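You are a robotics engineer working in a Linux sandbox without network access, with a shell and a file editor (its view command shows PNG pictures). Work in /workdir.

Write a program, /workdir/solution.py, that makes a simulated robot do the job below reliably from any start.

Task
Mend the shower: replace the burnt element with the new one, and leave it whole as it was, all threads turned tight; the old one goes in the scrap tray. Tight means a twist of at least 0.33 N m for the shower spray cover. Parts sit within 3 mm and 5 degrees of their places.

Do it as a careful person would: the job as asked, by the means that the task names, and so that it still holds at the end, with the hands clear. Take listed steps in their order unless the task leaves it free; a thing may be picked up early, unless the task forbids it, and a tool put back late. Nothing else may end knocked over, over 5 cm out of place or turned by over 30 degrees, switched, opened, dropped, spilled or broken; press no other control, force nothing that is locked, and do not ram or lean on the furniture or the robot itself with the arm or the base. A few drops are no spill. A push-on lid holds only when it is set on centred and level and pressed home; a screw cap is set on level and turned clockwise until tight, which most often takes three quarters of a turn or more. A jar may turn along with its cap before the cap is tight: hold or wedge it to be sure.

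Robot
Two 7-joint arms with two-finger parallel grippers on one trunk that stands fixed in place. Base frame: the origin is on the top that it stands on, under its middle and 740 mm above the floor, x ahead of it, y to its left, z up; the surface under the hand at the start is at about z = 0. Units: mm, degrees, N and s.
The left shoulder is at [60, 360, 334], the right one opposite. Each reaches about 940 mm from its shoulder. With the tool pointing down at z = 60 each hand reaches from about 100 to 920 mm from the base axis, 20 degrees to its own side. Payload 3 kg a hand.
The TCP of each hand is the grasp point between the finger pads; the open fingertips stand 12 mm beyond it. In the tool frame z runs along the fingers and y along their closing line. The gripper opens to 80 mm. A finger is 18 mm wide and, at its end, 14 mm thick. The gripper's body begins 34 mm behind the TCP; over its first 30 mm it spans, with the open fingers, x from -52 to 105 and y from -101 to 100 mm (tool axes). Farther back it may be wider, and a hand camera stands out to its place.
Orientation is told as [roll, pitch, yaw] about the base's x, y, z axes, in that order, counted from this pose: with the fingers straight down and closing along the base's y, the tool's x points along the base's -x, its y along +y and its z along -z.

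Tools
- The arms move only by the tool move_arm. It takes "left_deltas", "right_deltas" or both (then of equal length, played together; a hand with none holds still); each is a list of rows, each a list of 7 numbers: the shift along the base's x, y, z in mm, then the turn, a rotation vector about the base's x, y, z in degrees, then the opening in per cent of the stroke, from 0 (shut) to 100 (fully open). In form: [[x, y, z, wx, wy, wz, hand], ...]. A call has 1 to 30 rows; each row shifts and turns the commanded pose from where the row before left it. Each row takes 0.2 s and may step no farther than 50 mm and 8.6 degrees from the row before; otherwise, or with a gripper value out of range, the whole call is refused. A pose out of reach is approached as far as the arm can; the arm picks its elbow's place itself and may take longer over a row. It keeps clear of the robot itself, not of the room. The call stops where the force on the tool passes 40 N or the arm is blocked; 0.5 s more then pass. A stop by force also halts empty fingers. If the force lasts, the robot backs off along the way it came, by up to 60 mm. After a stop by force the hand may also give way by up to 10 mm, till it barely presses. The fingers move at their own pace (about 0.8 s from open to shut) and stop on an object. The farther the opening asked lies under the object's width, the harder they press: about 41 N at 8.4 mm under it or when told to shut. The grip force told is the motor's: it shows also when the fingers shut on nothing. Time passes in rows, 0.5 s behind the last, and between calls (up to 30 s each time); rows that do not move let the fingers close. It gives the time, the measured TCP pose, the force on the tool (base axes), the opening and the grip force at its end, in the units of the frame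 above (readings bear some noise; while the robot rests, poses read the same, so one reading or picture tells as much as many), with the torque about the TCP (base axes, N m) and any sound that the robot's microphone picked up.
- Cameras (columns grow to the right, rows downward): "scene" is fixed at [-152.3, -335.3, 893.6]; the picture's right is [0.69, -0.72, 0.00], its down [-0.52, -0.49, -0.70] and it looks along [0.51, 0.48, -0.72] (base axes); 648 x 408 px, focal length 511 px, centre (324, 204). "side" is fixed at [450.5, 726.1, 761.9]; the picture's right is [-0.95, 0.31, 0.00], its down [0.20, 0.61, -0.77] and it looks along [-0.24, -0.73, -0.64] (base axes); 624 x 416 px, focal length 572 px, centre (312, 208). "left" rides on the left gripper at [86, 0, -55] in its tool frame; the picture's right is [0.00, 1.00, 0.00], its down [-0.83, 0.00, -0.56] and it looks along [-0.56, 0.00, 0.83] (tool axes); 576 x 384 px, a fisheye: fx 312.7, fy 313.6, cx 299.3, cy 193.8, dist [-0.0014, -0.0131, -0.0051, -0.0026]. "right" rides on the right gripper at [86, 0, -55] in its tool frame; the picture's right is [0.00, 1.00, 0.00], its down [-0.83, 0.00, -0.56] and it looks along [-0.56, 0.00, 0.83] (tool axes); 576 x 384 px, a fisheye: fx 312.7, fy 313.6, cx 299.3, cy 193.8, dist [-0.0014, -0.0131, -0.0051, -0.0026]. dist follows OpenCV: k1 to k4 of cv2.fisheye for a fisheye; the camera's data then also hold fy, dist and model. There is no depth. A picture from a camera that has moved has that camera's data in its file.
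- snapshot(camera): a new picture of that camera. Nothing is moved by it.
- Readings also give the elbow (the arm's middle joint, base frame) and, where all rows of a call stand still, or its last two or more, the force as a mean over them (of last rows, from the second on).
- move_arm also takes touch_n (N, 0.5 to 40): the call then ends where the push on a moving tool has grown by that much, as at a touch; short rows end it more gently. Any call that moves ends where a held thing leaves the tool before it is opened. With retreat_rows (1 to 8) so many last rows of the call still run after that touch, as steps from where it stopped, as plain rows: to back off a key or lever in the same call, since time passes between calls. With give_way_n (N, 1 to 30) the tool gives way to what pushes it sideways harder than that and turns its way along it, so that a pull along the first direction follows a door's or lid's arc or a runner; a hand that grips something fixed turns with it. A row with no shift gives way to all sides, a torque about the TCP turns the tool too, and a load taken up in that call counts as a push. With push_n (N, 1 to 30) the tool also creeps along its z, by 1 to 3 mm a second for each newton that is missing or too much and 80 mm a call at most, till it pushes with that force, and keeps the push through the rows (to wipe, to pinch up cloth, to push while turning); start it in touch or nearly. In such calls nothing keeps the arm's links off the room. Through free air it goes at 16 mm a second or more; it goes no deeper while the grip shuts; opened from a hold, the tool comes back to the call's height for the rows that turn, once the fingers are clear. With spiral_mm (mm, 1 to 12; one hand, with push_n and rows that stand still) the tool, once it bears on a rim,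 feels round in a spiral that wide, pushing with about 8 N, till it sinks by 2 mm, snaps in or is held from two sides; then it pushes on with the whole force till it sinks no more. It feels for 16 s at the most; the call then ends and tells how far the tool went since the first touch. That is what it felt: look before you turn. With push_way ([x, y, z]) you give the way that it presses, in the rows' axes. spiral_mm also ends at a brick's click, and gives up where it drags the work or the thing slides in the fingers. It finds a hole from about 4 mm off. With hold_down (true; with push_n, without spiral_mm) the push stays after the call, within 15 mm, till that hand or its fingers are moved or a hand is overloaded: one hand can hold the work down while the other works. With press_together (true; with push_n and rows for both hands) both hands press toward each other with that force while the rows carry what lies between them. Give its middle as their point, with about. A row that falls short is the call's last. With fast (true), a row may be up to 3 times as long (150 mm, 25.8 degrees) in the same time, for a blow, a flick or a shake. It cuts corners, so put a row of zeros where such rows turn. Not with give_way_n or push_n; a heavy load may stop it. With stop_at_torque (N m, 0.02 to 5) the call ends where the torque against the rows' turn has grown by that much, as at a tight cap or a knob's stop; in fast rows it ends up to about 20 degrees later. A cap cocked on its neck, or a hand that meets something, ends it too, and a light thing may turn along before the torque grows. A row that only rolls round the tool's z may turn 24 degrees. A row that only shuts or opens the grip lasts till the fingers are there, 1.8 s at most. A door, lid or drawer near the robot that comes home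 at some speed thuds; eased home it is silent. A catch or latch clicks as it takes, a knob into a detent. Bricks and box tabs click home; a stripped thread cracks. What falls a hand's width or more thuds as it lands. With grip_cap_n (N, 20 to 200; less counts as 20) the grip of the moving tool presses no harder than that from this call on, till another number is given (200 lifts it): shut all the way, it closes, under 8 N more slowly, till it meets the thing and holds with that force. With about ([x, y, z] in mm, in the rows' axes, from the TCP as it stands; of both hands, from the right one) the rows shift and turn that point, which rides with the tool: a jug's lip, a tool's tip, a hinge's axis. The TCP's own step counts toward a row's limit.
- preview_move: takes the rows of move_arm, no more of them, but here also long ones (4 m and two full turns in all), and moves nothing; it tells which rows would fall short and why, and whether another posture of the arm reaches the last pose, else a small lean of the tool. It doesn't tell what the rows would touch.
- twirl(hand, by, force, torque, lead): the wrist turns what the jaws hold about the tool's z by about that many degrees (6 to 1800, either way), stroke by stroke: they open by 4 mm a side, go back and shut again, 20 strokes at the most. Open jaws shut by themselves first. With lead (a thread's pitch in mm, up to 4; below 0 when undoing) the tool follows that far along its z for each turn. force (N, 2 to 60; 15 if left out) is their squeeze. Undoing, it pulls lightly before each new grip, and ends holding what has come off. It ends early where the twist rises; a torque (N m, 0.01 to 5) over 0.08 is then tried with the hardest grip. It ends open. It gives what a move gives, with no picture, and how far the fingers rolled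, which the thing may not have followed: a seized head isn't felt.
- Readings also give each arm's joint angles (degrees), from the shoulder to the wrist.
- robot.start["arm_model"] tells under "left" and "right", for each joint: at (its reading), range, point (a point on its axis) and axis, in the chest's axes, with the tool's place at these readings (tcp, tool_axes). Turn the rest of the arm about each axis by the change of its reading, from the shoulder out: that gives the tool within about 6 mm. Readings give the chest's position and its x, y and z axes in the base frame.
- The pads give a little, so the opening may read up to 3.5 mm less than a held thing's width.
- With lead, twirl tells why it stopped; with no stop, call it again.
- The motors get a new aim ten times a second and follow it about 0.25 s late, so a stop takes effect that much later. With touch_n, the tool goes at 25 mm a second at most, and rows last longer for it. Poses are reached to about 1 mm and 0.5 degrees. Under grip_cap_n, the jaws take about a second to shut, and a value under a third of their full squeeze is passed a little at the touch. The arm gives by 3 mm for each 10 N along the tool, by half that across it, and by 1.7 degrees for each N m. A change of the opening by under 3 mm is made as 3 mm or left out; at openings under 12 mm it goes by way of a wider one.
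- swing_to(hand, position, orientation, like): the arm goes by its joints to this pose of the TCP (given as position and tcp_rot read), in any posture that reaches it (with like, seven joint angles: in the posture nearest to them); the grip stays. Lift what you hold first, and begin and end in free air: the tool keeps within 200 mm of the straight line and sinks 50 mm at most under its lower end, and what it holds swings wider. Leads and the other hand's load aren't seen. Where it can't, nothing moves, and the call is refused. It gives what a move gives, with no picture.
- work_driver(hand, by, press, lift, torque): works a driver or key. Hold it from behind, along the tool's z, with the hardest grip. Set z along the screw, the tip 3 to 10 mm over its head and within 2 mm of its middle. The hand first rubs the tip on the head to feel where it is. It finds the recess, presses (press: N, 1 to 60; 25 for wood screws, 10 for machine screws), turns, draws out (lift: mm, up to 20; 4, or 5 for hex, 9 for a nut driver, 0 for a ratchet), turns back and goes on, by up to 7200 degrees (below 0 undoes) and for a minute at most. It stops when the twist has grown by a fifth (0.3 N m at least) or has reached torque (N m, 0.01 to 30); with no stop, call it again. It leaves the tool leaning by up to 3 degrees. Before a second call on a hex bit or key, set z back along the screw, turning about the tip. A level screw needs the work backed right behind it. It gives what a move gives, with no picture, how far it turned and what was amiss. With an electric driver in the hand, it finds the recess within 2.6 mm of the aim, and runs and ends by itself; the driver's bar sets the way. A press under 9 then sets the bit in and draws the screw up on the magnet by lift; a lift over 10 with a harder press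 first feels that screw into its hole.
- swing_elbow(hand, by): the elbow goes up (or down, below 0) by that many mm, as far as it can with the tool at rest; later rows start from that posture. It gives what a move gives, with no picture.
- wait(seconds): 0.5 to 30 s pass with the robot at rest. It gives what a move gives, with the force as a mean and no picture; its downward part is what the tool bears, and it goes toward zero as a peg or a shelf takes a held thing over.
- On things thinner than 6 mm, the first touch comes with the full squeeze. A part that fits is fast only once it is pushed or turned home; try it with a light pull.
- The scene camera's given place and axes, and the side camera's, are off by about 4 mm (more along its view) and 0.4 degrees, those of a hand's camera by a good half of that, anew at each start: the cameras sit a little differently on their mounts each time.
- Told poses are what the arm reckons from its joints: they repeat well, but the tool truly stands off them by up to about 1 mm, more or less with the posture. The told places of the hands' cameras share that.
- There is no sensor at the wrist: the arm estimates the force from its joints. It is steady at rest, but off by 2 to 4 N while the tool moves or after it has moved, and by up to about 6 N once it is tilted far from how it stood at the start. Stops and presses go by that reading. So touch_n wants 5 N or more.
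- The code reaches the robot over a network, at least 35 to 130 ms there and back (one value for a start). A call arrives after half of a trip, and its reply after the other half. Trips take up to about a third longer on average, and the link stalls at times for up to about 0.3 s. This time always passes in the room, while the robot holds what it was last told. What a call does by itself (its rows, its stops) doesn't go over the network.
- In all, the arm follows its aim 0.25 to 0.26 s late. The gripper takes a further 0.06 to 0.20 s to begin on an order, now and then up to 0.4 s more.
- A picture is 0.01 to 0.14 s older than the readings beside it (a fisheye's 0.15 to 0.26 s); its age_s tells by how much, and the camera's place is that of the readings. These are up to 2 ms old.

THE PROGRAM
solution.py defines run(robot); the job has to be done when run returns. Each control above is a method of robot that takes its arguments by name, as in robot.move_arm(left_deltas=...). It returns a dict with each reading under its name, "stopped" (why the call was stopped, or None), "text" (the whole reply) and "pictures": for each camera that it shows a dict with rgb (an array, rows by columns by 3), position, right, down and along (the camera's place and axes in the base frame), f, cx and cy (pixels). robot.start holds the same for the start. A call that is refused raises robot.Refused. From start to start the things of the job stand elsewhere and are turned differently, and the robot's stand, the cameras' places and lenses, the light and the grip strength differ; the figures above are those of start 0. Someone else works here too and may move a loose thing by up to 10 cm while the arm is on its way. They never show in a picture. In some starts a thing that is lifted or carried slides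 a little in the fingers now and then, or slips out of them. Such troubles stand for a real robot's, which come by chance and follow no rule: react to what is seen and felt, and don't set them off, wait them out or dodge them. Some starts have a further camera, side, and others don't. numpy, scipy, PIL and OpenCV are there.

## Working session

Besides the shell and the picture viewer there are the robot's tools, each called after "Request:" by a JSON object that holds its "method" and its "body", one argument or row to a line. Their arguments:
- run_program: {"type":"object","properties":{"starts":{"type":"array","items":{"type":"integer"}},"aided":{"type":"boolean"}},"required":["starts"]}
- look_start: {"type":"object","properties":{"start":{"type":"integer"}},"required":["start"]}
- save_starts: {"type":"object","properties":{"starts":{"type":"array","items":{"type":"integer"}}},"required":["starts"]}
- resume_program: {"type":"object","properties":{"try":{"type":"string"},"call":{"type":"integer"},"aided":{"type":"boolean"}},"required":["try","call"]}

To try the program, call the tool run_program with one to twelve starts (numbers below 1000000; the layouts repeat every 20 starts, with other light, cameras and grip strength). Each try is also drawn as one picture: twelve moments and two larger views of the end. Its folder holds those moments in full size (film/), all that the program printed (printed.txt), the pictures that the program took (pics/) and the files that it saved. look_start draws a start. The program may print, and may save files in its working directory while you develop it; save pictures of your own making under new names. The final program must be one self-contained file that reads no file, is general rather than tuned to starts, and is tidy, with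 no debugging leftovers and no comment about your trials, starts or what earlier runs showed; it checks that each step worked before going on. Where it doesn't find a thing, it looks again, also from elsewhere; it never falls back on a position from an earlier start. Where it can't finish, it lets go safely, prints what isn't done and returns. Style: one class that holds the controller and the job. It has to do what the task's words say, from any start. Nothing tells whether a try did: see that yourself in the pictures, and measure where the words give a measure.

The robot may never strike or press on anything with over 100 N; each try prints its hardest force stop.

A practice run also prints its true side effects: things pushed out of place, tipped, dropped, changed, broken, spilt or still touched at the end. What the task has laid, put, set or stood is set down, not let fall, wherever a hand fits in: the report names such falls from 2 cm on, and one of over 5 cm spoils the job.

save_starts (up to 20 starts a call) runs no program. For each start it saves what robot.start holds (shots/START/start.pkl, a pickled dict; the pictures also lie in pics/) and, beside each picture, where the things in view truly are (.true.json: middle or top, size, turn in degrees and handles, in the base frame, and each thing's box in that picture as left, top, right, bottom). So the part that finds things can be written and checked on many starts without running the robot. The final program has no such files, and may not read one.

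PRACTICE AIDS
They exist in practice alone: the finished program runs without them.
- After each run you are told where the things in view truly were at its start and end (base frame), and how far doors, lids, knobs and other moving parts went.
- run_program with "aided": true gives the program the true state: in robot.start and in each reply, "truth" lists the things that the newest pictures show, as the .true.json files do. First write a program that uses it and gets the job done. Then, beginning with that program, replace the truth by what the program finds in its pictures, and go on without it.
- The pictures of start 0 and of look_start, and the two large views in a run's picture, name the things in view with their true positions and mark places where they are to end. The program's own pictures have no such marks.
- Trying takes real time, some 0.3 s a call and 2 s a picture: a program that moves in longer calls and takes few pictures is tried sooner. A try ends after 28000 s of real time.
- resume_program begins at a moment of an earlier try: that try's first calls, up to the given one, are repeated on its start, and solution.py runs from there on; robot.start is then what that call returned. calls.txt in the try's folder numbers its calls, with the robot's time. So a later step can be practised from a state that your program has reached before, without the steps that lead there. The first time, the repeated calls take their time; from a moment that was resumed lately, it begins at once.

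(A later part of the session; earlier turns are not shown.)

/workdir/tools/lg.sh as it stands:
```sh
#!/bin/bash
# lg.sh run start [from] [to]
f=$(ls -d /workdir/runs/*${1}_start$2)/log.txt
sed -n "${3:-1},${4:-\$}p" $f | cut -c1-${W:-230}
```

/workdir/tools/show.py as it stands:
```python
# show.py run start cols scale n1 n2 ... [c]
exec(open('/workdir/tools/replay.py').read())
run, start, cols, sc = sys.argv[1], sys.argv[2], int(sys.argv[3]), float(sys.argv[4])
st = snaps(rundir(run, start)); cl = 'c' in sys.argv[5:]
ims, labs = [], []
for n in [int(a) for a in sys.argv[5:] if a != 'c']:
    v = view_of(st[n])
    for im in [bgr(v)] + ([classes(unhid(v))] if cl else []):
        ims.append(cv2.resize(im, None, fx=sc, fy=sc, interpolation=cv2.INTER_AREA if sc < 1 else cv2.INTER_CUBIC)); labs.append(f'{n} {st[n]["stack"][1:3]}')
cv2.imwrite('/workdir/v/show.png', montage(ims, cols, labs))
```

Request:
{"method": "run_program", "body": {
  "starts": [10,11,12,13,14,15,16,17,18,19,22,25],
  "aided": true
}}

```text
start 10: the program ran to its end; ended at 785 s after 389 calls; force stops 0; side effects: none; picture: runs/027_start10/film.png
truly, at the start (base frame, mm): new element middle [239.0, -138.0, 12.0], turned -59.0 degrees; shower spray cover middle [225.0, 50.0, 121.0], turned -90.0 degrees; scrap top [210.0, 235.0, 4.0], turned -90.0 degrees; electric shower leaflet middle [470.0, -28.0, 133.0], turned -105.0 degrees
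truly, at the end (base frame, mm): red shower seal middle [540.0, -480.0, 28.0], turned -172.0 degrees; shower strainer middle [400.0, -399.0, 6.0], turned -164.0 degrees; new element middle [239.0, -138.0, 12.0], turned -59.0 degrees; blue heating chamber middle [540.0, -480.0, 28.0], turned -172.0 degrees; shower spray cover middle [340.0, 200.0, 34.0], turned 179.0 degrees; burnt element middle [215.0, 259.0, 16.0], turned 157.0 degrees; scrap top [210.0, 235.0, 4.0], turned -90.0 degrees
Setback: something is in the way of the new element
Setback: something is in the way of the new element
Setback: something is in the way of the new element
Setback: something is in the way of the new element
Setback: something is in the way of the new element
Setback: something is in the way of the new element
Not done: plug in the new element; put back the chamber with its seal; put back the strainer; screw on the cover.
t 785.2 calls 389

start 11: the program ran to its end; ended at 741 s after 543 calls; force stops 1, the hardest at 40 N; side effects: none; picture: runs/027_start11/film.png
truly, at the start (base frame, mm): new element middle [337.0, -190.0, 12.0], turned 106.0 degrees; shower spray cover middle [275.0, 0.0, 121.0], turned -90.0 degrees; scrap top [260.0, 185.0, 4.0], turned -90.0 degrees; electric shower leaflet middle [644.0, 18.0, 133.0], turned -91.0 degrees
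truly, at the end (base frame, mm): red shower seal middle [275.0, 0.0, 113.0], turned -91.0 degrees; shower strainer middle [276.0, 0.0, 138.0], turned -91.0 degrees; new element middle [275.0, 0.0, 110.0], turned -88.0 degrees; blue heating chamber middle [275.0, 0.0, 113.0], turned -91.0 degrees; shower spray cover middle [275.0, 0.0, 121.0], turned -37.0 degrees; burnt element middle [272.0, 208.0, 16.0], turned 122.0 degrees; scrap top [260.0, 185.0, 4.0], turned -90.0 degrees
Setback: the cover slipped out of the right hand
Setback: the chamber is no longer where it was seen
Setback: the cover is no longer where it was seen
Setback: the cover is no longer where it was seen
The shower is mended.
t 740.7 calls 543

start 12: the program ran to its end; ended at 369 s after 492 calls; force stops 0; side effects: none; picture: runs/027_start12/film.png
truly, at the start (base frame, mm): new element middle [56.0, -147.0, 12.0], turned -57.0 degrees; shower spray cover middle [175.0, 0.0, 121.0], turned -90.0 degrees; scrap top [160.0, 185.0, 4.0], turned -90.0 degrees; electric shower leaflet middle [514.0, -91.0, 133.0], turned -98.0 degrees
truly, at the end (base frame, mm): red shower seal middle [320.0, -120.0, 28.0], turned -120.0 degrees; shower strainer middle [400.0, -420.0, 6.0], turned -172.0 degrees; new element middle [63.0, -146.0, 12.0], turned 34.0 degrees; blue heating chamber middle [320.0, -120.0, 28.0], turned -120.0 degrees; shower spray cover middle [321.0, 162.0, 34.0], turned 161.0 degrees; scrap top [160.0, 185.0, 4.0], turned -90.0 degrees; scrap tray middle [160.0, 185.0, 15.0], turned -90.0 degrees; electric shower leaflet middle [514.0, -91.0, 133.0], turned -98.0 degrees
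Setback: the left hand can't get where it is needed
Setback: the left hand can't get where it is needed
Setback: the left hand can't get where it is needed
Setback: the left hand can't get where it is needed
Setback: the left hand can't get where it is needed
Setback: the left hand can't get where it is needed
Setback: the left hand can't get where it is needed
Setback: the left hand can't get where it is needed
Setback: the left hand can't get where it is needed
Not done: plug in the new element; put back the chamber with its seal; put back the strainer; screw on the cover; take the hands clear.
t 368.6 calls 492

start 13: the program ran to its end; ended at 297 s after 239 calls; force stops 0; side effects: none; picture: runs/027_start13/film.png
truly, at the start (base frame, mm): new element middle [348.0, -38.0, 12.0], turned 109.0 degrees; shower spray cover middle [275.0, 100.0, 121.0], turned -90.0 degrees; scrap top [260.0, 285.0, 4.0], turned -90.0 degrees; electric shower leaflet middle [541.0, 50.0, 133.0], turned -108.0 degrees
truly, at the end (base frame, mm): new element middle [348.0, -38.0, 12.0], turned 109.0 degrees; shower spray cover middle [381.0, -238.0, 34.0], turned 120.0 degrees; burnt element middle [258.0, 287.0, 28.0], turned 1.0 degrees; scrap top [260.0, 285.0, 4.0], turned -90.0 degrees; scrap tray middle [260.0, 285.0, 15.0], turned -90.0 degrees; electric shower leaflet middle [541.0, 50.0, 133.0], turned -108.0 degrees
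Setback: the burnt element is not in the tray
Setback: the right hand can't get where it is needed
Setback: the right hand can't get where it is needed
Setback: the right hand can't get where it is needed
Setback: the right hand can't get where it is needed
Setback: the right hand can't get where it is needed
Setback: the right hand can't get where it is needed
Setback: the right hand can't get where it is needed
Setback: the right hand can't get where it is needed
Not done: lay the burnt element in the scrap tray; plug in the new element; put back the chamber with its seal; put back the strainer; screw on the cover; take the hands clear.
t 295.3 calls 239

start 14: the program ran to its end; ended at 1110 s after 624 calls; force stops 0; side effects: none; picture: runs/027_start14/film.png
truly, at the start (base frame, mm): new element middle [128.0, -46.0, 12.0], turned 137.0 degrees; shower spray cover middle [225.0, -50.0, 121.0], turned -90.0 degrees; scrap top [210.0, 135.0, 4.0], turned -90.0 degrees; electric shower leaflet middle [507.0, 57.0, 133.0], turned -108.0 degrees
truly, at the end (base frame, mm): red shower seal middle [340.0, 121.0, 28.0], turned -63.0 degrees; shower strainer middle [402.0, 443.0, 6.0], turned -13.0 degrees; new element middle [381.0, 179.0, 24.0], turned -115.0 degrees; blue heating chamber middle [340.0, 121.0, 28.0], turned -63.0 degrees; shower spray cover middle [320.0, -220.0, 34.0], turned -174.0 degrees; burnt element middle [215.0, 129.0, 16.0], turned 106.0 degrees; scrap top [210.0, 135.0, 4.0], turned -90.0 degrees
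Setback: the new element is no longer where it was seen
Setback: the new element has slid in the fingers
Setback: the new element has slid in the fingers
Setback: the new element has slid in the fingers
Setback: the new element has slid in the fingers
Setback: the new element's pins were not seen
Not done: plug in the new element; put back the chamber with its seal; put back the strainer; screw on the cover.
t 1109.9 calls 624

start 15: the program ran to its end; ended at 348 s after 263 calls; force stops 0; side effects: none; picture: runs/027_start15/film.png
truly, at the start (base frame, mm): new element middle [169.0, -82.0, 12.0], turned 48.0 degrees; shower spray cover middle [275.0, -50.0, 121.0], turned -90.0 degrees; scrap top [260.0, 135.0, 4.0], turned -90.0 degrees; electric shower leaflet middle [512.0, -117.0, 133.0], turned -97.0 degrees; scrap tray middle [260.0, 135.0, 15.0], turned -90.0 degrees
truly, at the end (base frame, mm): red shower seal middle [381.0, 140.0, 28.0], turned -62.0 degrees; shower strainer middle [399.0, 437.0, 6.0], turned -15.0 degrees; new element middle [167.0, -81.0, 12.0], turned 139.0 degrees; blue heating chamber middle [381.0, 140.0, 28.0], turned -62.0 degrees; shower spray cover middle [440.0, 259.0, 34.0], turned -130.0 degrees; burnt element middle [281.0, 128.0, 16.0], turned 98.0 degrees; scrap top [260.0, 135.0, 4.0], turned -90.0 degrees; scrap tray middle [260.0, 135.0, 15.0], turned -90.0 degrees; electric shower leaflet middle [512.0, -117.0, 133.0], turned -97.0 degrees
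Setback: the new element is no longer where it was seen
Setback: the left hand can't get where it is needed
Setback: the left hand can't get where it is needed
Setback: the left hand can't get where it is needed
Setback: the left hand can't get where it is needed
Setback: the left hand can't get where it is needed
Setback: the left hand can't get where it is needed
Setback: the left hand can't get where it is needed
Setback: the left hand can't get where it is needed
Not done: plug in the new element; put back the chamber with its seal; put back the strainer; screw on the cover; take the hands clear.
t 347.2 calls 263

start 16: the program ran to its end; ended at 610 s after 502 calls; force stops 0; side effects: none; picture: runs/027_start16/film.png
truly, at the start (base frame, mm): new element middle [306.0, -141.0, 12.0], turned 10.0 degrees; shower spray cover middle [275.0, 0.0, 121.0], turned -90.0 degrees; scrap top [260.0, 185.0, 4.0], turned -90.0 degrees; electric shower leaflet middle [541.0, 107.0, 133.0], turned -97.0 degrees
truly, at the end (base frame, mm): red shower seal middle [275.0, 0.0, 113.0], turned -91.0 degrees; shower strainer middle [276.0, 0.0, 138.0], turned -98.0 degrees; new element middle [275.0, 0.0, 110.0], turned -91.0 degrees; blue heating chamber middle [275.0, 0.0, 113.0], turned -91.0 degrees; shower spray cover middle [480.0, -240.0, 34.0], turned 138.0 degrees; burnt element middle [252.0, 173.0, 16.0], turned -99.0 degrees; scrap top [260.0, 185.0, 4.0], turned -90.0 degrees
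Setback: the strainer is no longer where it was seen
Setback: the cover is no longer where it was seen
Setback: the cover is no longer where it was seen
Setback: the cover is no longer where it was seen
Setback: the cover is no longer where it was seen
Setback: the cover is no longer where it was seen
Setback: the cover is no longer where it was seen
Not done: screw on the cover.
t 610.1 calls 502

start 17: the program ran to its end; ended at 690 s after 459 calls; force stops 0; side effects: none; picture: runs/027_start17/film.png
truly, at the start (base frame, mm): new element middle [350.0, -152.0, 21.0], turned 48.0 degrees; shower spray cover middle [275.0, -200.0, 121.0], turned -90.0 degrees; scrap top [260.0, -15.0, 4.0], turned -90.0 degrees; electric shower leaflet middle [598.0, -330.0, 133.0], turned -109.0 degrees; scrap tray middle [260.0, -15.0, 15.0], turned -90.0 degrees
truly, at the end (base frame, mm): red shower seal middle [539.0, 99.0, 28.0], turned -50.0 degrees; shower strainer middle [400.0, 139.0, 6.0], turned -54.0 degrees; new element middle [350.0, -152.0, 21.0], turned 48.0 degrees; blue heating chamber middle [539.0, 99.0, 28.0], turned -50.0 degrees; shower spray cover middle [460.0, -42.0, 34.0], turned 57.0 degrees; burnt element middle [259.0, 6.0, 16.0], turned -126.0 degrees; scrap top [260.0, -15.0, 4.0], turned -90.0 degrees; electric shower leaflet middle [598.0, -330.0, 133.0], turned -109.0 degrees
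Setback: the new element was not found
Setback: the new element was not found
Setback: the new element was not found
Setback: the new element was not found
Setback: the new element was not found
Setback: the new element was not found
Not done: plug in the new element; put back the chamber with its seal; put back the strainer; screw on the cover.
t 689.7 calls 459

start 18: the program ran to its end; ended at 1012 s after 618 calls; force stops 0; side effects: none; picture: runs/027_start18/film.png
truly, at the start (base frame, mm): new element middle [261.0, -58.0, 11.0], turned -78.0 degrees; shower spray cover middle [275.0, 50.0, 121.0], turned -90.0 degrees; scrap top [260.0, 235.0, 4.0], turned -90.0 degrees; electric shower leaflet middle [549.0, 165.0, 133.0], turned -74.0 degrees; scrap tray middle [260.0, 235.0, 15.0], turned -90.0 degrees
truly, at the end (base frame, mm): red shower seal middle [275.0, 50.0, 113.0], turned -89.0 degrees; shower strainer middle [275.0, 50.0, 138.0], turned -87.0 degrees; new element middle [275.0, 50.0, 110.0], turned 90.0 degrees; blue heating chamber middle [275.0, 50.0, 113.0], turned -89.0 degrees; shower spray cover middle [275.0, 50.0, 121.0], turned -40.0 degrees; burnt element middle [244.0, 217.0, 16.0], turned -58.0 degrees; scrap top [260.0, 235.0, 4.0], turned -90.0 degrees
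Setback: the new element is no longer where it was seen
The shower is mended.
t 1012.2 calls 618

start 19: the program ran to its end; ended at 619 s after 442 calls; force stops 0; side effects: none; picture: runs/027_start19/film.png
truly, at the start (base frame, mm): new element middle [164.0, -174.0, 12.0], turned 169.0 degrees; shower spray cover middle [275.0, 0.0, 121.0], turned -90.0 degrees; scrap top [260.0, 185.0, 4.0], turned -90.0 degrees; electric shower leaflet middle [520.0, 29.0, 133.0], turned -85.0 degrees
truly, at the end (base frame, mm): red shower seal middle [275.0, 0.0, 113.0], turned -91.0 degrees; shower strainer middle [276.0, 1.0, 138.0], turned -91.0 degrees; new element middle [275.0, 0.0, 110.0], turned -92.0 degrees; blue heating chamber middle [275.0, 0.0, 113.0], turned -91.0 degrees; shower spray cover middle [275.0, 0.0, 121.0], turned -36.0 degrees; burnt element middle [267.0, 199.0, 16.0], turned 121.0 degrees; scrap top [260.0, 185.0, 4.0], turned -90.0 degrees
Setback: the chamber is no longer where it was seen
The shower is mended.
t 618.6 calls 442

start 22: the program ran to its end; ended at 328 s after 260 calls; force stops 0; side effects: none; picture: runs/027_start22/film.png
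truly, at the start (base frame, mm): new element middle [202.0, -95.0, 12.0], turned 136.0 degrees; shower spray cover middle [275.0, 0.0, 121.0], turned -90.0 degrees; scrap top [260.0, 185.0, 4.0], turned -90.0 degrees; electric shower leaflet middle [553.0, -60.0, 133.0], turned -107.0 degrees
truly, at the end (base frame, mm): red shower seal middle [340.0, -160.0, 28.0], turned -114.0 degrees; shower strainer middle [401.0, -380.0, 6.0], turned -152.0 degrees; new element middle [202.0, -95.0, 12.0], turned 136.0 degrees; blue heating chamber middle [340.0, -160.0, 28.0], turned -114.0 degrees; shower spray cover middle [401.0, 162.0, 34.0], turned -179.0 degrees; burnt element middle [268.0, 204.0, 16.0], turned 124.0 degrees; scrap top [260.0, 185.0, 4.0], turned -90.0 degrees; scrap tray middle [260.0, 185.0, 15.0], turned -90.0 degrees; electric shower leaflet middle [553.0, -60.0, 133.0], turned -107.0 degrees
Setback: something is in the way of the new element
Setback: the left hand can't get where it is needed
Setback: the left hand can't get where it is needed
Setback: the left hand can't get where it is needed
Setback: the left hand can't get where it is needed
Setback: the left hand can't get where it is needed
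Setback: the left hand can't get where it is needed
Setback: the left hand can't get where it is needed
Setback: the left hand can't get where it is needed
Not done: plug in the new element; put back the chamber with its seal; put back the strainer; screw on the cover; take the hands clear.
t 327.1 calls 260

start 25: the program ran to its end; ended at 855 s after 574 calls; force stops 0; side effects: none; picture: runs/027_start25/film.png
truly, at the start (base frame, mm): new element middle [279.0, 14.0, 11.0], turned 90.0 degrees; shower spray cover middle [275.0, -100.0, 121.0], turned -90.0 degrees; scrap top [260.0, 85.0, 4.0], turned -90.0 degrees; electric shower leaflet middle [577.0, -40.0, 133.0], turned -70.0 degrees; scrap tray middle [260.0, 85.0, 15.0], turned -90.0 degrees
truly, at the end (base frame, mm): red shower seal middle [275.0, -100.0, 113.0], turned -91.0 degrees; shower strainer middle [274.0, -100.0, 138.0], turned -94.0 degrees; new element middle [275.0, -100.0, 110.0], turned 91.0 degrees; blue heating chamber middle [275.0, -100.0, 113.0], turned -91.0 degrees; shower spray cover middle [397.0, 300.0, 34.0], turned -139.0 degrees; burnt element middle [270.0, 80.0, 16.0], turned -156.0 degrees; scrap top [253.0, 93.0, 4.0], turned -92.0 degrees
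Setback: the cover is no longer where it was seen
Setback: the cover is no longer where it was seen
Setback: the cover is no longer where it was seen
Setback: the cover is no longer where it was seen
Setback: the cover is no longer where it was seen
Setback: the cover is no longer where it was seen
Not done: screw on the cover.
t 855.3 calls 574
```

```bash
cd /workdir; cat > tools/br.sh <<'EOF'
#!/bin/bash
# brief log
f=$(ls -d /workdir/runs/*${1}_start$2)/log.txt
cat -n $f | sed 's/^ *\([0-9]*\)\t/\1 /' | grep -v "^[0-9]* *#[0-9]* move_" | grep -v -e "^[0-9]* *T " -e find_leaflet -e find_cradle -e spray_holes -e " held " -e "views_of" -e " snap " | sed 's/{top:[^}]*}/P/; s/^\([0-9]*\) \( *\)\2/\1 \2/' | cut -c1-${W:-170}
EOF
grep -n "!!" runs/027_start16/log.txt | head -8; n=$(grep -n "cover is no longer" runs/027_start16/log.txt | head -1 | cut -d: -f1); tools/lg.sh 027 16 $((n-42)) $n | sed 's/{top:[^}]*}/P/; s/^ *//' | cut -c1-200
```

```text
787:        !! RuntimeError: the strainer is no longer where it was seen
788:      !! RuntimeError: the strainer is no longer where it was seen
955:          !! RuntimeError: the cover is no longer where it was seen
956:        !! RuntimeError: the cover is no longer where it was seen
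957:      !! RuntimeError: the cover is no longer where it was seen
993:          !! RuntimeError: the cover is no longer where it was seen
994:        !! RuntimeError: the cover is no longer where it was seen
995:      !! RuntimeError: the cover is no longer where it was seen
#389 move_ r n3  t494 [275.1,-0.0,155.8] [0.1,0.0,89.1] F[1.24,1.47,0.65] w0.0 g20.6 J[20,-4,40,153,5,30,-33] 
#390 move_ r n3  t496 [275.2,0.1,155.3] [0.1,0.0,89.1] F[0.3,0.11,3.84] w0.0 g20.8 J[20,-3,40,153,4,30,-33] 
#391 move_ r n3  t497 [275.3,0.2,155.3] [0.0,0.0,89.1] F[-1.12,-1.72,9.74] w0.0 g20.6 J[20,-3,40,152,4,30,-33] 
press -> (8.73, False)
#392 move_ r n1  t498 [275.7,-0.4,155.3] [0.1,0.0,89.1] F[1.2,1.5,1.2] w0.0 g20.8 J[20,-3,40,152,4,30,-33] 
touch_down -> 155.30
#393 move_ r n1  t498 [275.1,0.1,170.8] [0.1,0.0,89.1] F[0.1,1.2,-0.1] w0.0 g20.9 J[20,-6,40,152,8,33,-36] 
sits -> True
attempt -> True
attempt(<bound method _wrap.<locals>.g of <<run_path>.ShowerRepair object at 0x7ff178e8d400>>, 6)
screw_on_cover()
put_back(cover)
sits(cover, False) -> False
pick_part(cover)
locate_part(cover)
views_of(right, [479.5 -240.4 67.0], 150, slant=20)
#395 move_ r n2  t500 [274.6,-0.1,225.7] [0.0,-0.3,89.2] F[1.5,0.9,0.4] w79.9 g0.0 J[20,-16,40,150,16,43,-42] 
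#396 move_ r n7  t502 [480.6,-208.9,225.5] [0.1,1.8,89.2] F[1.3,1.2,0.0] w79.9 g0.0 J[2,-8,18,145,1,44,-70] 
#397 move_ r n2  t502 [479.8,-208.2,150.4] [-0.1,2.0,89.3] F[1.0,1.0,0.5] w79.9 g0.0 J[2,2,18,147,-5,31,-65] 
#398 move_ r n1  t503 [479.5,-208.2,150.3] [-0.1,2.0,89.3] F[1.13,1.11,0.53] w79.9 g0.0 J[2,2,18,147,-5,31,-65] 
#399 snap right
T red seal [275,0,113] y-91 t0; strainer [276,0,138] y-98 t0; new element [275,0,110] y-91 t0; blue heating chamber [275,0,113] y-91 t0; spray cover [480,-240,34] y138 t0; burnt element [252,173,16] y
views_of -> (<view>)
find_standing(<view>, P, [479.5 -240.4])
outline ([479.4 -240.4], 0.50)
find_standing -> [479.4 -240.4]
locate_part -> [479.4 -240.4]
part_grips(cover, [479.4 -240.4 59.0]) -> (([479.4 -240.4 59.0], R(12;0,-0)), ([479.4 -240.4 59.0], R(-78;0,-0)))
#401 move_ r n10  t506 [480.5,-240.3,107.3] [-0.2,0.0,11.6] F[1.0,1.5,0.4] w79.9 g0.1 J[4,8,11,149,-4,23,8] 
#402 move_ r n1  t507 [480.5,-240.3,87.4] [-0.2,0.1,11.8] F[0.8,1.4,0.5] w79.9 g0.0 J[5,11,10,149,-6,20,9] 
approach(right, [479.4 -240.4 59.0])
#403 move_ r n7 touch_n=9 t509 [480.4,-240.4,59.4] [-0.2,0.0,11.8] F[1.2,1.4,1.3] w79.9 g0.0 J[6,16,8,148,-9,16,11] 
approach -> True
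#404 move_ r n1  t510 [478.5,-240.5,59.4] [-0.2,0.0,11.8] F[1.0,1.5,1.2] w79.9 g0.1 J[6,16,8,148,-9,16,11] 
#405 move_ r n1  t510 [480.3,-240.3,58.1] [-0.2,0.0,11.8] F[1.5,1.5,0.9] w79.9 g0.0 J[6,17,8,148,-9,16,11] 
#406 move_ r n1  t511 [478.9,-240.6,59.4] [-0.2,0.0,11.8] F[1.7,1.5,0.6] w79.9 g0.0 J[6,16,8,148,-9,16,11] 
#407 move_ r n1  t512 [479.6,-239.6,59.2] [-0.2,0.0,11.8] F[1.7,1.2,0.4] w79.9 g0.0 J[6,16,8,148,-9,16,11] 
#408 move_ r n1  t513 [479.5,-239.6,59.1] [-0.2,0.0,11.8] F[1.69,1.14,0.46] w79.9 g0.1 J[6,16,8,148,-9,16,11] 
#409 snap right
T red seal [275,0,113] y-91 t0; strainer [276,0,138] y-98 t0; new element [275,0,110] y-91 t0; blue heating chamber [275,0,113] y-91 t0; spray cover [480,-240,34] y138 t0
find_standing(<view>, P, [479.4 -240.4 59.0])
outline ([480.5 -240.4], 0.40)
!! RuntimeError: the cover is no longer where it was seen
```

```bash
cd /workdir; for s in 11 16 18 19 25; do echo "== $s"; grep -A1 -h "find_standing(" runs/027_start$s/log.txt | grep outline | sed 's/^ *outline//' | tr '\n' ' ' | cut -c1-900; echo; done; python3 tools/show.py 027 16 2 1 399 409 c
```

```text
== 11
 ([441.0 141.5], 0.64)  ([487.3 -311.5], 0.84)  ([461.7 -60.2], 0.72)  ([463.0 -59.8], 0.65)  ([462.1 -59.9], 0.65)  ([467.4 -71.1], 0.20)  ([464.1 -41.9], 0.73)  ([464.4 -41.3], 0.56)  ([463.7 -41.3], 0.56)  ([487.5 -310.9], 0.87)  ([488.1 -311.4], 0.82)  ([486.1 -311.3], 0.67)  ([441.2 141.8], 0.66)  ([440.8 142.6], 0.42)  ([441.2 141.5], 0.78)  ([441.0 142.3], 0.48)  ([441.2 141.6], 0.45)  ([441.4 141.6], 0.79)  ([441.3 142.2], 0.46)  ([441.6 141.5], 0.47) 

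== 16
 ([479.5 -240.4], 0.58)  ([392.7 -410.9], 0.85)  ([558.2 -422.5], 0.75)  ([558.6 -422.4], 0.71)  ([559.0 -422.1], 0.65)  ([558.0 -422.7], 0.69)  ([393.2 -410.6], 0.80)  ([410.9 -410.1], 0.00)  ([381.2 -422.6], 0.00)  ([370.6 -351.4], 0.81)  ([371.2 -351.2], 0.80)  ([368.9 -352.0], 0.50)  ([479.4 -240.4], 0.50)  ([480.5 -240.4], 0.40)  ([479.6 -240.5], 0.74)  ([480.2 -240.3], 0.42)  ([479.5 -240.3], 0.73)  ([480.3 -240.2], 0.43)  ([479.6 -240.4], 0.75)  ([480.5 -240.0], 0.44)  ([479.5 -240.5], 0.74)  ([480.4 -240.1], 0.43)  ([479.5 -240.4], 0.74)  ([480.6 -240.1], 0.43) 

== 18
 ([421.0 -200.1], 0.60)  ([397.7 -381.7], 0.71)  ([419.9 -60.0], 0.74)  ([420.2 -59.9], 0.78)  ([419.9 -59.4], 0.71)  ([419.9 -59.7], 0.57)  ([398.4 -381.7], 0.68)  ([398.6 -381.2], 0.81)  ([397.0 -381.6], 0.60)  ([421.0 -200.2], 0.54)  ([421.6 -199.8], 0.48)  ([421.3 -200.1], 0.76) 

== 19
 ([402.2 -321.3], 0.70)  ([559.0 -421.5], 0.81)  ([340.2 -160.4], 0.76)  ([341.1 -159.5], 0.66)  ([340.4 -159.9], 0.45)  ([339.5 -159.8], 0.72)  ([340.5 -159.8], 0.45)  ([339.6 -159.8], 0.53)  ([559.6 -421.1], 0.91)  ([558.5 -419.8], 0.61)  ([558.3 -422.0], 0.51)  ([402.6 -321.3], 0.60)  ([403.1 -321.2], 0.56)  ([402.4 -321.6], 0.74) 

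== 25
 ([399.2 299.2], 0.77)  ([558.2 401.1], 0.82)  ([359.7 180.8], 0.85)  ([359.2 180.5], 0.78)  ([359.3 180.4], 0.71)  ([359.7 182.7], 0.66)  ([558.9 400.6], 0.82)  ([557.4 399.4], 0.62)  ([556.7 402.3], 0.57)  ([398.7 299.3], 0.69)  ([398.8 299.0], 0.76)  ([398.6 299.6], 0.41)  ([398.0 299.8], 0.81)  ([397.4 299.0], 0.71)  ([397.9 299.7], 0.41)  ([397.9 299.4], 0.80)  ([397.3 299.0], 0.74)  ([397.6 299.6], 0.41)  ([397.1 299.8], 0.81)  ([397.1 299.1], 0.74)  ([396.6 300.0], 0.42)  ([397.0 299.9], 0.81)  ([396.0 299.3], 0.74)  ([396.1 300.1], 0.43)  ([396.7 299.7], 0.83)  ([395.8 299.1], 0.73)  ([396.4 300.1], 0.43) 
```

View /workdir/v/show.png

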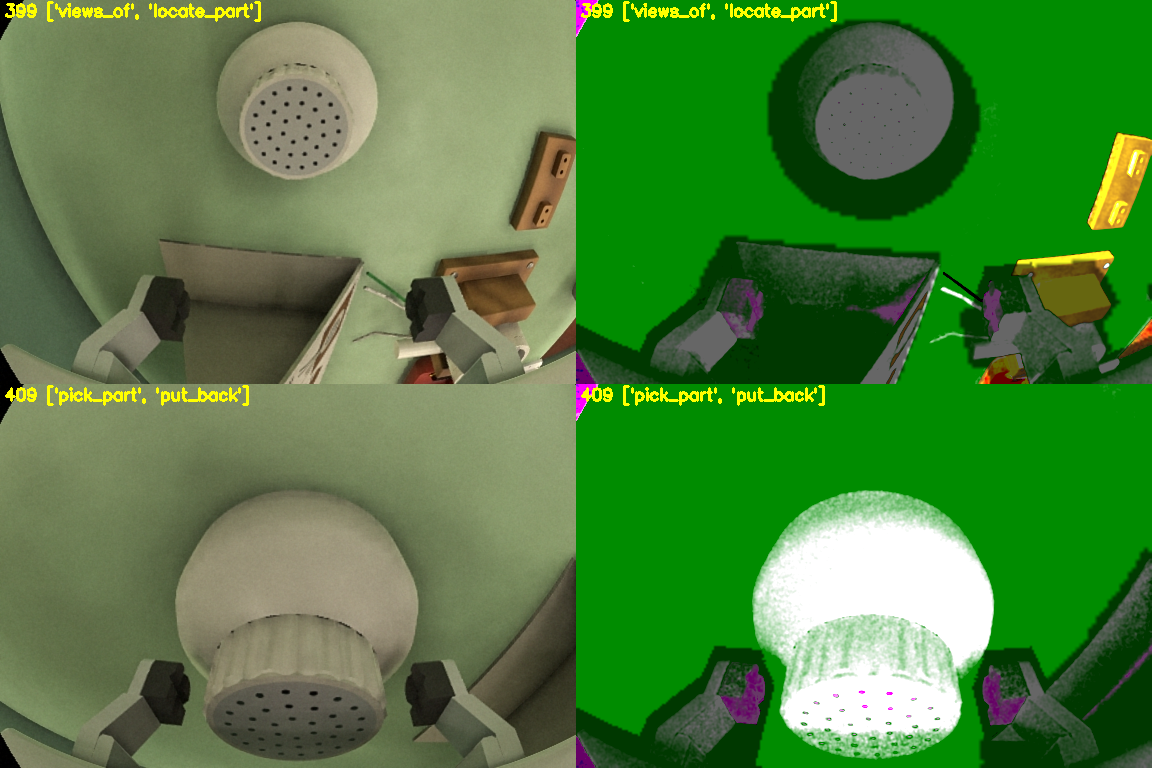

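```bash
cd /workdir; cat > tools/ctx.sh <<'EOF'
#!/bin/bash
# ctx.sh run start pattern before after [nth]
f=$(ls -d /workdir/runs/*${1}_start$2)/log.txt
n=$(grep -n -- "$3" $f | sed -n "${6:-1}p" | cut -d: -f1); a=$((n-$4)); [ $a -lt 1 ] && a=1
sed -n "$a,$((n+$5))p" $f | sed 's/{top:[^}]*}/P/; s/^ *//; s/move_ //' | cut -c1-${W:-200}
EOF
chmod +x tools/ctx.sh; W=260 tools/ctx.sh 027 11 "slipped out" 22 50 | grep -v "^T "
```

```text
#69 r n1 grip_cap_n=200 t104 [276.3,1.2,150.7] [0.2,-0.1,-115.8] F[-0.3,-0.7,0.0] w76.4 g0.0 J[37,-2,22,152,1,29,-186] 
roll(right, -282.60)
#70 r n13  t107 [275.9,1.7,150.8] [0.1,-0.2,-38.8] F[1.1,1.2,0.1] w76.4 g0.0 J[29,-2,30,152,2,29,97] 
roll -> -282.60
#71 r n1  t108 [276.4,0.6,150.9] [0.1,-0.2,-38.4] F[-0.1,0.2,-0.1] w76.4 g0.1 J[29,-2,30,152,2,29,96] 
#72 r n1  t108 [276.3,0.6,150.8] [0.1,-0.2,-38.4] F[-0.2,0.3,-0.2] w76.4 g0.0 J[29,-2,30,152,2,29,96] 
#73 r n1  t109 [275.1,0.5,151.9] [0.1,-0.2,-38.4] F[-0.5,-0.4,-0.4] w76.4 g0.1 J[29,-2,30,153,2,29,96] 
grip(right, 57, 40)
#74 r n3 grip_cap_n=40 t111 [274.9,0.2,151.8] [0.0,-0.2,-38.4] F[-0.77,-0.73,0.0] w56.4 g33.3 J[29,-2,30,153,2,29,96] 
grip -> True
roll(right, 283.10, 1.57)
#75 r n13  t114 [275.2,-0.2,153.0] [0.0,0.0,-115.1] F[0.1,0.8,-0.2] w56.3 g33.2 J[38,-2,21,153,2,30,-187] 
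roll -> 283.10
stroke -> 6.30
#76 r n2  t115 [275.2,-0.2,157.9] [0.0,0.0,-115.2] F[0.4,0.8,-1.0] w56.3 g32.9 J[38,-3,21,153,2,30,-187] 
lift_off(cover)
hold_from_above(cover)
grip(right, 57, 40)
#77 r n3 grip_cap_n=40 t116 [275.2,-0.2,157.9] [0.0,0.0,-115.2] F[0.45,0.67,-1.01] w56.3 g33.0 J[38,-3,21,153,2,30,-187] 
grip -> True
#78 r n11  t118 [275.3,0.3,192.2] [0.2,-0.1,-115.3] F[-0.5,0.8,0.8] w19.6 g0.0 J[39,-9,21,152,5,37,-189] {'stopped': 'stopped in row 7 (right hand): the held thing left the tool; the commanded pose is now the measured one','stopped in row 7 (right hand)': 'the
held shower spray cover [275.0, 0.0, 127.0] t0
!! RuntimeError: the cover slipped out of the right hand
!! RuntimeError: the cover slipped out of the right hand
withdraw()
#79 l n2  t120 [429.4,589.6,394.6] [-0.1,0.0,-10.0] F[-0.34,0.4,0.91] w22.0 g0.0 J[-2,-25,-26,132,-11,71,-32] 
#80 r n2  t121 [275.2,0.1,191.8] [0.2,-0.1,-115.3] F[-0.36,-0.76,0.27] w22.0 g0.0 J[39,-9,21,152,5,37,-189] 
#81 r n6  t123 [275.4,-0.0,262.5] [0.2,-0.1,-115.3] F[-0.1,-0.1,-1.5] w22.0 g0.0 J[40,-18,19,148,7,49,-191] 
#83 r n30  t129 [429.0,-589.8,394.6] [-0.1,-0.1,9.9] F[-0.3,-0.5,1.0] w22.0 g0.0 J[-30,-22,-2,132,-1,70,-41] 
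take_off(cover)
feel_top()
over_shower(208.40, 9.90)
#84 r n16  t133 [275.8,0.6,209.2] [-0.1,0.1,10.0] F[1.0,-1.7,0.7] w22.0 g0.0 J[6,-17,55,150,21,42,33] 
#85 r n1 grip_cap_n=20 t135 [275.9,0.8,208.9] [0.0,0.2,10.0] F[0.53,-1.16,0.21] w0.0 g18.6 J[6,-17,55,150,21,42,33] 
touch_down(right, 192.40, 104.40)
approach(right, [275.8 0.28 195.4], step=3)
#86 r n5 touch_n=9 t136 [276.3,0.3,195.9] [0.0,0.2,10.0] F[-1.2,0.0,0.9] w0.0 g18.7 J[4,-15,57,151,20,39,34] 
approach -> True
press(right, 186.40, 4.50)
#87 r n3  t138 [276.3,0.3,196.0] [0.0,0.1,10.0] F[-1.26,-0.05,0.89] w0.0 g18.6 J[4,-15,57,151,20,39,34] 
#88 r n3  t139 [276.4,0.3,194.2] [0.0,0.2,10.0] F[-1.02,-0.28,0.65] w0.0 g19.2 J[4,-14,57,151,20,39,35] 
#89 r n3  t140 [276.1,0.7,192.7] [0.0,0.2,10.0] F[-0.93,0.27,1.96] w0.0 g19.2 J[4,-14,57,151,19,39,35] 
#90 r n3  t141 [276.1,0.7,191.2] [0.0,0.2,10.0] F[-0.77,-0.59,1.43] w0.0 g19.1 J[4,-14,57,151,19,38,35] 
#91 r n3  t142 [276.2,0.6,190.0] [0.0,0.2,10.0] F[-0.11,-0.02,0.72] w0.0 g19.4 J[4,-14,57,151,19,38,35] 
#92 r n3  t143 [275.9,0.5,188.0] [0.0,0.2,10.0] F[-0.36,-0.25,1.13] w0.0 g18.9 J[4,-13,58,151,18,38,36] 
#93 r n3  t145 [276.2,0.7,187.1] [0.0,0.2,10.0] F[0.22,-0.5,1.51] w0.0 g19.1 J[3,-13,58,151,18,38,36] 
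#94 r n3  t146 [276.2,0.6,185.5] [0.0,0.2,10.0] F[-0.23,0.48,0.92] w0.0 g19.0 J[3,-13,58,151,18,37,36] 
press -> (0.03, False)
approach(right, [275.8 0.28 107.4], step=3)
#95 r n26 touch_n=9 t148 [276.3,0.2,172.3] [0.0,0.1,10.0] F[0.0,0.2,0.8] w0.0 g19.4 J[1,-10,60,152,15,34,38] {'stopped': "stopped in row 6 (right hand): the force on the tool changed by as much as was asked; the commanded pose now lies on the row's line,as far
#96 r n22 touch_n=9 t148 [276.3,0.3,172.3] [0.0,0.2,10.0] F[-0.3,-0.3,-0.1] w0.0 g19.8 J[1,-10,60,152,15,34,38] {'stopped': "stopped in row 2 (right hand): the force on the tool changed by as much as was asked; the commanded pose now lies on the row's line,as 
approach -> False
press(right, 98.40, 4.50)
#97 r n3  t150 [276.4,0.3,172.3] [0.0,0.1,10.0] F[-0.48,-0.28,0.25] w0.0 g19.0 J[1,-10,60,152,15,34,38] 
#98 r n3  t151 [276.4,0.3,172.3] [0.0,0.1,10.0] F[-1.44,-1.62,3.3] w0.0 g19.6 J[1,-10,60,152,15,34,38] 
#99 r n3  t152 [276.3,0.3,172.2] [0.0,0.1,10.0] F[-3.48,-4.37,10.17] w0.0 g19.5 J[1,-10,60,152,15,34,38] 
press -> (9.92, False)
#100 r n1  t153 [276.4,0.3,172.3] [0.0,0.2,10.0] F[-0.4,-0.3,0.0] w0.0 g19.5 J[1,-10,60,152,15,34,38] 
touch_down -> 172.20
#101 r n1  t154 [275.6,0.7,188.5] [0.5,0.2,10.2] F[0.4,0.2,-0.2] w0.0 g19.2 J[4,-13,57,151,19,37,35] 
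unscrew_cover()
reach_round(cover)
over_shower(178.20, None)
#102 r n1  t155 [275.5,0.3,192.9] [0.1,0.2,10.1] F[-0.7,-0.2,0.2] w79.9 g0.0 J[4,-14,57,151,20,39,35] 
#103 r n12  t158 [275.7,0.5,193.0] [-0.1,-0.2,103.9] F[-1.0,-0.8,1.4] w79.9 g0.1 J[20,-11,41,151,12,37,-54] 
#104 r n1  t159 [276.4,0.3,177.9] [-0.1,-0.1,104.2] F[-0.2,0.2,0.3] w79.9 g0.0 J[19,-8,42,152,9,34,-52] 
approach(right, [275.8 0.28 152.2])
#105 r n7 touch_n=9 t161 [276.2,0.3,152.0] [-0.1,-0.1,104.2] F[-1.0,0.8,0.9] w79.9 g0.0 J[17,-3,42,153,4,29,-48] 
approach -> True
stroke(1, 5.80, 43)
wind_back(1, 5.80)
#106 r n2  t162 [276.2,0.3,152.0] [-0.1,-0.2,104.2] F[-1.09,0.74,0.95] w76.0 g0.0 J[17,-3,42,153,4,29,-48] 
#107 r n1 grip_cap_n=200 t162 [275.6,0.4,152.1] [-0.1,0.3,104.2] F[-0.6,-0.3,1.3] w76.0 g0.1 J[17,-3,42,152,3,30,-47] 
```

```bash
cd /workdir; W=330 tools/ctx.sh 027 12 "can't get where" 42 1 | grep -v "^T " | cut -c1-250 | awk '/preview/{c++; if(c>3) next} {print}'; echo; W=330 tools/ctx.sh 027 13 "can't get where" 32 1 | grep -v "^T " | cut -c1-250| awk '/preview/{c++; if(c>3) next} {print}'
```

```text
approach -> True
grip(left, 22, 30)
#194 l n3 grip_cap_n=30 t310 [63.5,-158.0,15.4] [1.8,4.4,-55.7] F[0.69,0.09,-0.18] w21.8 g27.3 J[67,34,20,127,-24,27,50] 
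grip -> True
#195 l n4  t311 [64.4,-159.9,44.1] [1.8,4.4,-55.7] F[0.1,-0.1,-1.4] w21.8 g27.0 J[65,30,22,128,-21,30,48] 
held new element [57.0, -149.0, 40.0] t90
held burnt element [162.0, 191.0, 16.0] t90
pick_element -> True
pick_anyhow -> left
put_down(left)
lay_down(left, <(8, 3)>)
set_down(left, <1008>, 41.80)
#196 preview 'left hand would fall short: row 1, 2, 3, 4, 5, 6 (row 1: the arm would meet the other arm; short by 40.0 mm and 0.0 degrees; another posture of the arm reaches the last pose)'
#197 preview 'left hand would fall short: row 1, 2, 3, 4, 5, 6, 7, 8, 9, 10, 11, 12, 13 (row 1: the arm would meet the other arm; short by 40.0 mm and 0.0 degrees; another posture of the arm reaches the last pose)'
#198 preview 'left hand would fall short: row 1, 2, 3, 4, 5, 6, 7, 8 (row 1: the arm would meet the other arm; short by 40.0 mm and 0.0 degrees; another posture of the arm reaches the last pose)'
!! RuntimeError: the left hand can't get where it is needed
!! RuntimeError: the left hand can't get where it is needed

held new element [348.0, -38.0, 12.0] t90
held burnt element [259.0, 286.0, 28.0] t0
press -> (4.82, False)
#160 r n1  t251 [259.1,287.0,44.1] [0.2,-0.2,-160.2] F[-1.2,0.9,0.2] w22.5 g21.4 J[46,51,31,94,-34,45,-107] 
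held new element [348.0, -38.0, 12.0] t90
held burnt element [259.0, 287.0, 28.0] t1
touch_down -> 44.00
#161 r n2  t252 [259.3,287.0,44.1] [-0.2,-0.3,-159.8] F[-1.66,0.96,-0.02] w42.6 g0.0 J[46,51,31,94,-34,45,-108] 
#162 r n3  t254 [259.1,286.9,74.1] [-0.2,-0.3,-159.8] F[-1.0,1.5,-0.2] w42.6 g0.1 J[45,48,33,95,-33,47,-108] 
scrapped()
locate_tray(right)
views_of(right, [259.9 285.9 0.00], 240)
#164 r n1  t255 [259.3,287.1,91.7] [-0.2,-0.3,-159.8] F[-0.8,0.9,0.0] w42.6 g0.1 J[44,46,34,95,-32,48,-109] 
#165 r n8  t257 [230.6,234.6,156.2] [0.2,22.4,-119.8] F[0.1,1.4,-0.6] w42.6 g0.1 J[37,26,35,123,-56,21,-124] 
#166 r n1  t258 [230.3,234.9,156.1] [0.1,22.2,-119.9] F[0.07,1.02,-0.34] w42.6 g0.1 J[37,26,35,123,-56,21,-124] 
#167 snap right
views_of -> (<view>)
find_board((<view>), red, (50, 60), 28) -> ([259.9 283.9], 0)
locate_tray -> <view>
scrapped -> False
!! RuntimeError: the burnt element is not in the tray
withdraw()
#168 l n2  t260 [430.3,590.3,394.5] [0.1,0.0,-10.1] F[-1.2,1.15,0.75] w22.1 g0.0 J[-26,-22,-5,132,-2,70,-40] 
#169 r n2  t261 [230.3,234.9,156.1] [0.1,22.2,-119.9] F[0.1,1.01,-0.32] w64.6 g0.0 J[37,26,35,123,-56,21,-124] 
#170 r n6  t262 [224.3,224.4,185.1] [0.1,22.3,-120.0] F[0.2,1.1,-1.1] w64.6 g0.0 J[33,21,40,126,-50,22,-128] {'right hand out of reach,approached as far as the arm can': 'row 3 (row 3: the arm would meet the other arm; short by 5.0 mm and 0.0 degrees
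#171 preview 'right hand would fall short: row 1 (row 1: the arm would meet the other arm; short by 60.0 mm and 0.0 degrees; another posture of the arm reaches the last pose)'
#172 preview 'right hand would fall short: row 1, 2 (row 1: the arm would meet the other arm; short by 120.0 mm and 0.0 degrees; another posture of the arm reaches the last pose)'
#173 preview 'right hand would fall short: row 1 (row 1: the arm would meet the other arm; short by 45.0 mm and 0.0 degrees; another posture of the arm reaches the last pose)'
!! RuntimeError: the right hand can't get where it is needed
withdraw()
```

```bash
cd /workdir; W=200 tools/br.sh 027 14 | awk '/plug_in_element/{f=1} f' | grep -v -e "approach" -e "grip(" -e "grip ->" -e outline -e press -e touch_down -e preview | sed 's/  */ /g' | head -120
```

```text
394 plug_in_element()
395 sits(new element) -> False
396 socket_yaw()
403 find_pair(<view>, <(384, 576)>, [225.4 -50.4 92.0], R(-180;0,0), 4) -> ([-0.26 -0.08], 89.77)
404 socket_yaw -> 89.77
405 pick_for_passing(new element)
406 locate_element(right, new element)
414 find_lying((<view>), pale, [121.6 -38.9 11.5], reach=100)
421 find_lying -> ([126.2 -43.6 11.5], [0.73 -0.69 0.00])
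428 find_lying((<view>, <view>), pale, [126.2 -43.6 11.5])
435 find_lying -> ([125.9 -43.7 11.4], [0.73 -0.69 0.00])
436 locate_element -> ([125.9 -43.7 11.4], [0.73 -0.69 0.00])
437 pick_element(right, new element, [125.9 -43.7 11.4], [0.73 -0.69 0.00], True)
438 element_grips (right, [125.9 -43.7 11.4], [0.73 -0.69 0.00], True) n0 
439 pick_element -> False
440 pick_anyhow(new element, ([125.9 -43.7 11.4], [0.73 -0.69 0.00]))
441 element_grips (left, [125.9 -43.7 11.4], [0.73 -0.69 0.00], False) n3 {pose:([120.6 -41.6 20.2], R(139;9,-11)),opening:31.78,width:22,cost:13.40,room:6.94,strain:0}
442 element_grips (right, [125.9 -43.7 11.4], [0.73 -0.69 0.00], False) n3 {pose:([124.1 -44.9 20.2], R(136;8,-12)),opening:31.00,width:22,cost:17.27,room:7.00,strain:0.98}
443 locate_element(left, new element)
451 find_lying((<view>), pale, [125.9 -43.7 11.5], reach=100)
458 find_lying -> ([126.2 -44.4 11.5], [0.73 -0.69 0.00])
465 find_lying((<view>, <view>), pale, [126.2 -44.4 11.5])
472 find_lying -> ([125.9 -43.9 12.1], [0.71 -0.70 -0.03])
473 locate_element -> ([125.9 -43.9 12.1], [0.71 -0.70 -0.03])
474 pick_element(left, new element, [125.9 -43.9 12.1], [0.71 -0.70 -0.03], False)
475 element_grips (left, [125.9 -43.9 12.1], [0.71 -0.70 -0.03], False) n3 {pose:([120.6 -41.6 21.0], R(138;9,-10)),opening:35.20,width:22,cost:9.59,room:7.34,strain:0}
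488 !! RuntimeError: the new element is no longer where it was seen
489 !! RuntimeError: the new element is no longer where it was seen
490 !! RuntimeError: the new element is no longer where it was seen
491 !! RuntimeError: the new element is no longer where it was seen
492 withdraw()
498 plug_in_element()
499 sits(new element) -> False
500 socket_yaw()
507 find_pair(<view>, <(384, 576)>, [225.4 -50.4 92.0], R(-180;0,0), 4) -> ([-0.31 -0.22], 90.49)
508 socket_yaw -> 90.49
509 pick_for_passing(new element)
510 locate_element(right, new element)
518 find_lying((<view>), pale, [125.9 -43.9 11.5], reach=100)
531 loose_things((<view>), pale, 13, 14) -> ([138.3 -127.8 14.0], [25.3 63.2 14.0])
538 find_lying((<view>), pale, [138.3 -127.8 11.5], reach=100)
545 find_lying -> ([139.3 -134.7 12.4], [-0.20 -0.98 0.04])
552 find_lying((<view>, <view>), pale, [139.3 -134.7 11.5])
559 find_lying -> ([139.3 -134.8 12.3], [-0.19 -0.98 0.04])
560 locate_element -> ([139.3 -134.8 12.3], [-0.19 -0.98 0.04])
561 pick_element(right, new element, [139.3 -134.8 12.3], [-0.19 -0.98 0.04], True)
562 element_grips (right, [139.3 -134.8 12.3], [-0.19 -0.98 0.04], True) n0 
563 pick_element -> False
564 pick_anyhow(new element, ([139.3 -134.8 12.3], [-0.19 -0.98 0.04]))
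565 element_grips (left, [139.3 -134.8 12.3], [-0.19 -0.98 0.04], False) n12 {pose:([135.6 -147.7 20.0], R(-100;1,-10)),opening:42.18,width:22,cost:2.13,room:12.02,strain:0}
566 element_grips (right, [139.3 -134.8 12.3], [-0.19 -0.98 0.04], False) n3 {pose:([136.6 -145.2 20.7], R(67;-16,-2)),opening:45.95,width:22,cost:13.32,room:12.19,strain:1.32}
567 locate_element(left, new element)
575 find_lying((<view>), pale, [139.3 -134.8 11.5], reach=100)
582 find_lying -> ([138.9 -135.3 11.5], [-0.19 -0.98 0.00])
589 find_lying((<view>, <view>), pale, [138.9 -135.3 11.5])
596 find_lying -> ([139.0 -135.3 11.5], [-0.19 -0.98 0.00])
597 locate_element -> ([139.0 -135.3 11.5], [-0.19 -0.98 0.00])
598 pick_element(left, new element, [139.0 -135.3 11.5], [-0.19 -0.98 0.00], False)
599 element_grips (left, [139.0 -135.3 11.5], [-0.19 -0.98 0.00], False) n12 {pose:([135.7 -148.4 18.5], R(-98;3,-7)),opening:42.76,width:22,cost:1.69,room:12.00,strain:0}
615 pick_element -> True
616 pick_anyhow -> left
617 put_down(left)
618 lay_down(left, <(4, 3)>)
619 set_down(left, <504>, 41.60)
658 locate_element(right, new element)
668 find_lying((<view>), pale, [379.8 180.1 11.5], reach=100)
675 find_lying -> ([378.6 180.9 11.5], [1.00 -0.04 0.00])
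683 find_lying((<view>, <view>), pale, [378.6 180.9 11.5])
690 find_lying -> ([378.5 180.8 11.5], [1.00 -0.04 -0.00])
691 locate_element -> ([378.5 180.8 11.5], [1.00 -0.04 -0.00])
692 pick_element(right, new element, [378.5 180.8 11.5], [1.00 -0.04 -0.00], True)
693 element_grips (right, [378.5 180.8 11.5], [1.00 -0.04 -0.00], True) n0 
694 pick_element -> False
695 pick_anyhow(new element, ([378.5 180.8 11.5], [1.00 -0.04 -0.00]))
696 element_grips (left, [378.5 180.8 11.5], [1.00 -0.04 -0.00], False) n12 {pose:([392.0 180.8 17.8], R(5;-5,7)),opening:44.79,width:22,cost:2.17,room:17.96,strain:0}
697 element_grips (right, [378.5 180.8 11.5], [1.00 -0.04 -0.00], False) n12 {pose:([392.2 180.8 17.8], R(5;-5,7)),opening:44.71,width:22,cost:2.22,room:18.01,strain:0.12}
698 locate_element(left, new element)
707 find_lying((<view>), pale, [378.5 180.8 11.5], reach=100)
714 find_lying -> ([378.5 179.7 11.5], [1.00 -0.03 0.00])
721 find_lying((<view>, <view>), pale, [378.5 179.7 11.5])
728 find_lying -> ([378.4 179.7 11.5], [1.00 -0.03 -0.00])
729 locate_element -> ([378.4 179.7 11.5], [1.00 -0.03 -0.00])
730 pick_element(left, new element, [378.4 179.7 11.5], [1.00 -0.03 -0.00], False)
731 element_grips (left, [378.4 179.7 11.5], [1.00 -0.03 -0.00], False) n12 {pose:([392.0 180.0 18.3], R(5;-6,7)),opening:44.52,width:22,cost:2.21,room:18.00,strain:0}
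744 pick_element -> True
745 pick_anyhow -> left
746 put_down(left)
747 lay_down(left, <(4, 3)>)
748 set_down(left, <504>, 41.60)
781 locate_element(right, new element)
791 find_lying((<view>), pale, [380.6 179.7 11.5], reach=100)
798 find_lying -> ([380.7 182.1 11.5], [0.99 -0.12 -0.00])
806 find_lying((<view>, <view>), pale, [380.7 182.1 11.5])
813 find_lying -> ([380.7 182.3 11.5], [0.99 -0.13 -0.00])
814 locate_element -> ([380.7 182.3 11.5], [0.99 -0.13 -0.00])
815 pick_element(right, new element, [380.7 182.3 11.5], [0.99 -0.13 -0.00], True)
816 element_grips (right, [380.7 182.3 11.5], [0.99 -0.13 -0.00], True) n0 
817 pick_element -> False
818 pick_anyhow(new element, ([380.7 182.3 11.5], [0.99 -0.13 -0.00]))
819 element_grips (left, [380.7 182.3 11.5], [0.99 -0.13 -0.00], False) n12 {pose:([392.4 181.5 18.5], R(4;-6,7)),opening:46.37,width:22,cost:3.02,room:18.00,strain:0}
820 element_grips (right, [380.7 182.3 11.5], [0.99 -0.13 -0.00], False) n12 {pose:([394.0 181.0 17.4], R(5;-5,5)),opening:46.54,width:22,cost:2.85,room:17.99,strain:0.14}
821 locate_element(right, new element)
828 find_lying((<view>), pale, [380.7 182.3 11.5], reach=100)
835 find_lying -> ([380.7 182.1 11.6], [0.99 -0.12 0.01])
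842 find_lying((<view>, <view>), pale, [380.7 182.1 11.5])
849 find_lying -> ([380.5 182.1 11.5], [0.99 -0.13 0.00])
850 locate_element -> ([380.5 182.1 11.5], [0.99 -0.13 0.00])
851 pick_element(right, new element, [380.5 182.1 11.5], [0.99 -0.13 0.00], False)
852 element_grips (right, [380.5 182.1 11.5], [0.99 -0.13 0.00], False) n12 {pose:([392.0 181.2 17.4], R(5;-4,7)),opening:46.56,width:22,cost:3.10,room:17.50,strain:0.12}
865 pick_element -> True
866 pick_anyhow -> right
867 put_down(right)
868 lay_down(right, <(8, 3)>)
869 set_down(right, <1008>, 41.60)
905 locate_element(right, new element)
913 find_lying((<view>), pale, [461.3 -338.9 11.5], reach=100)
920 find_lying -> ([460.5 -342.2 11.7], [-0.71 0.70 0.01])
927 find_lying((<view>, <view>), pale, [460.5 -342.2 11.5])
934 find_lying -> ([460.3 -342.4 11.6], [-0.71 0.70 0.01])
935 locate_element -> ([460.3 -342.4 11.6], [-0.71 0.70 0.01])
```

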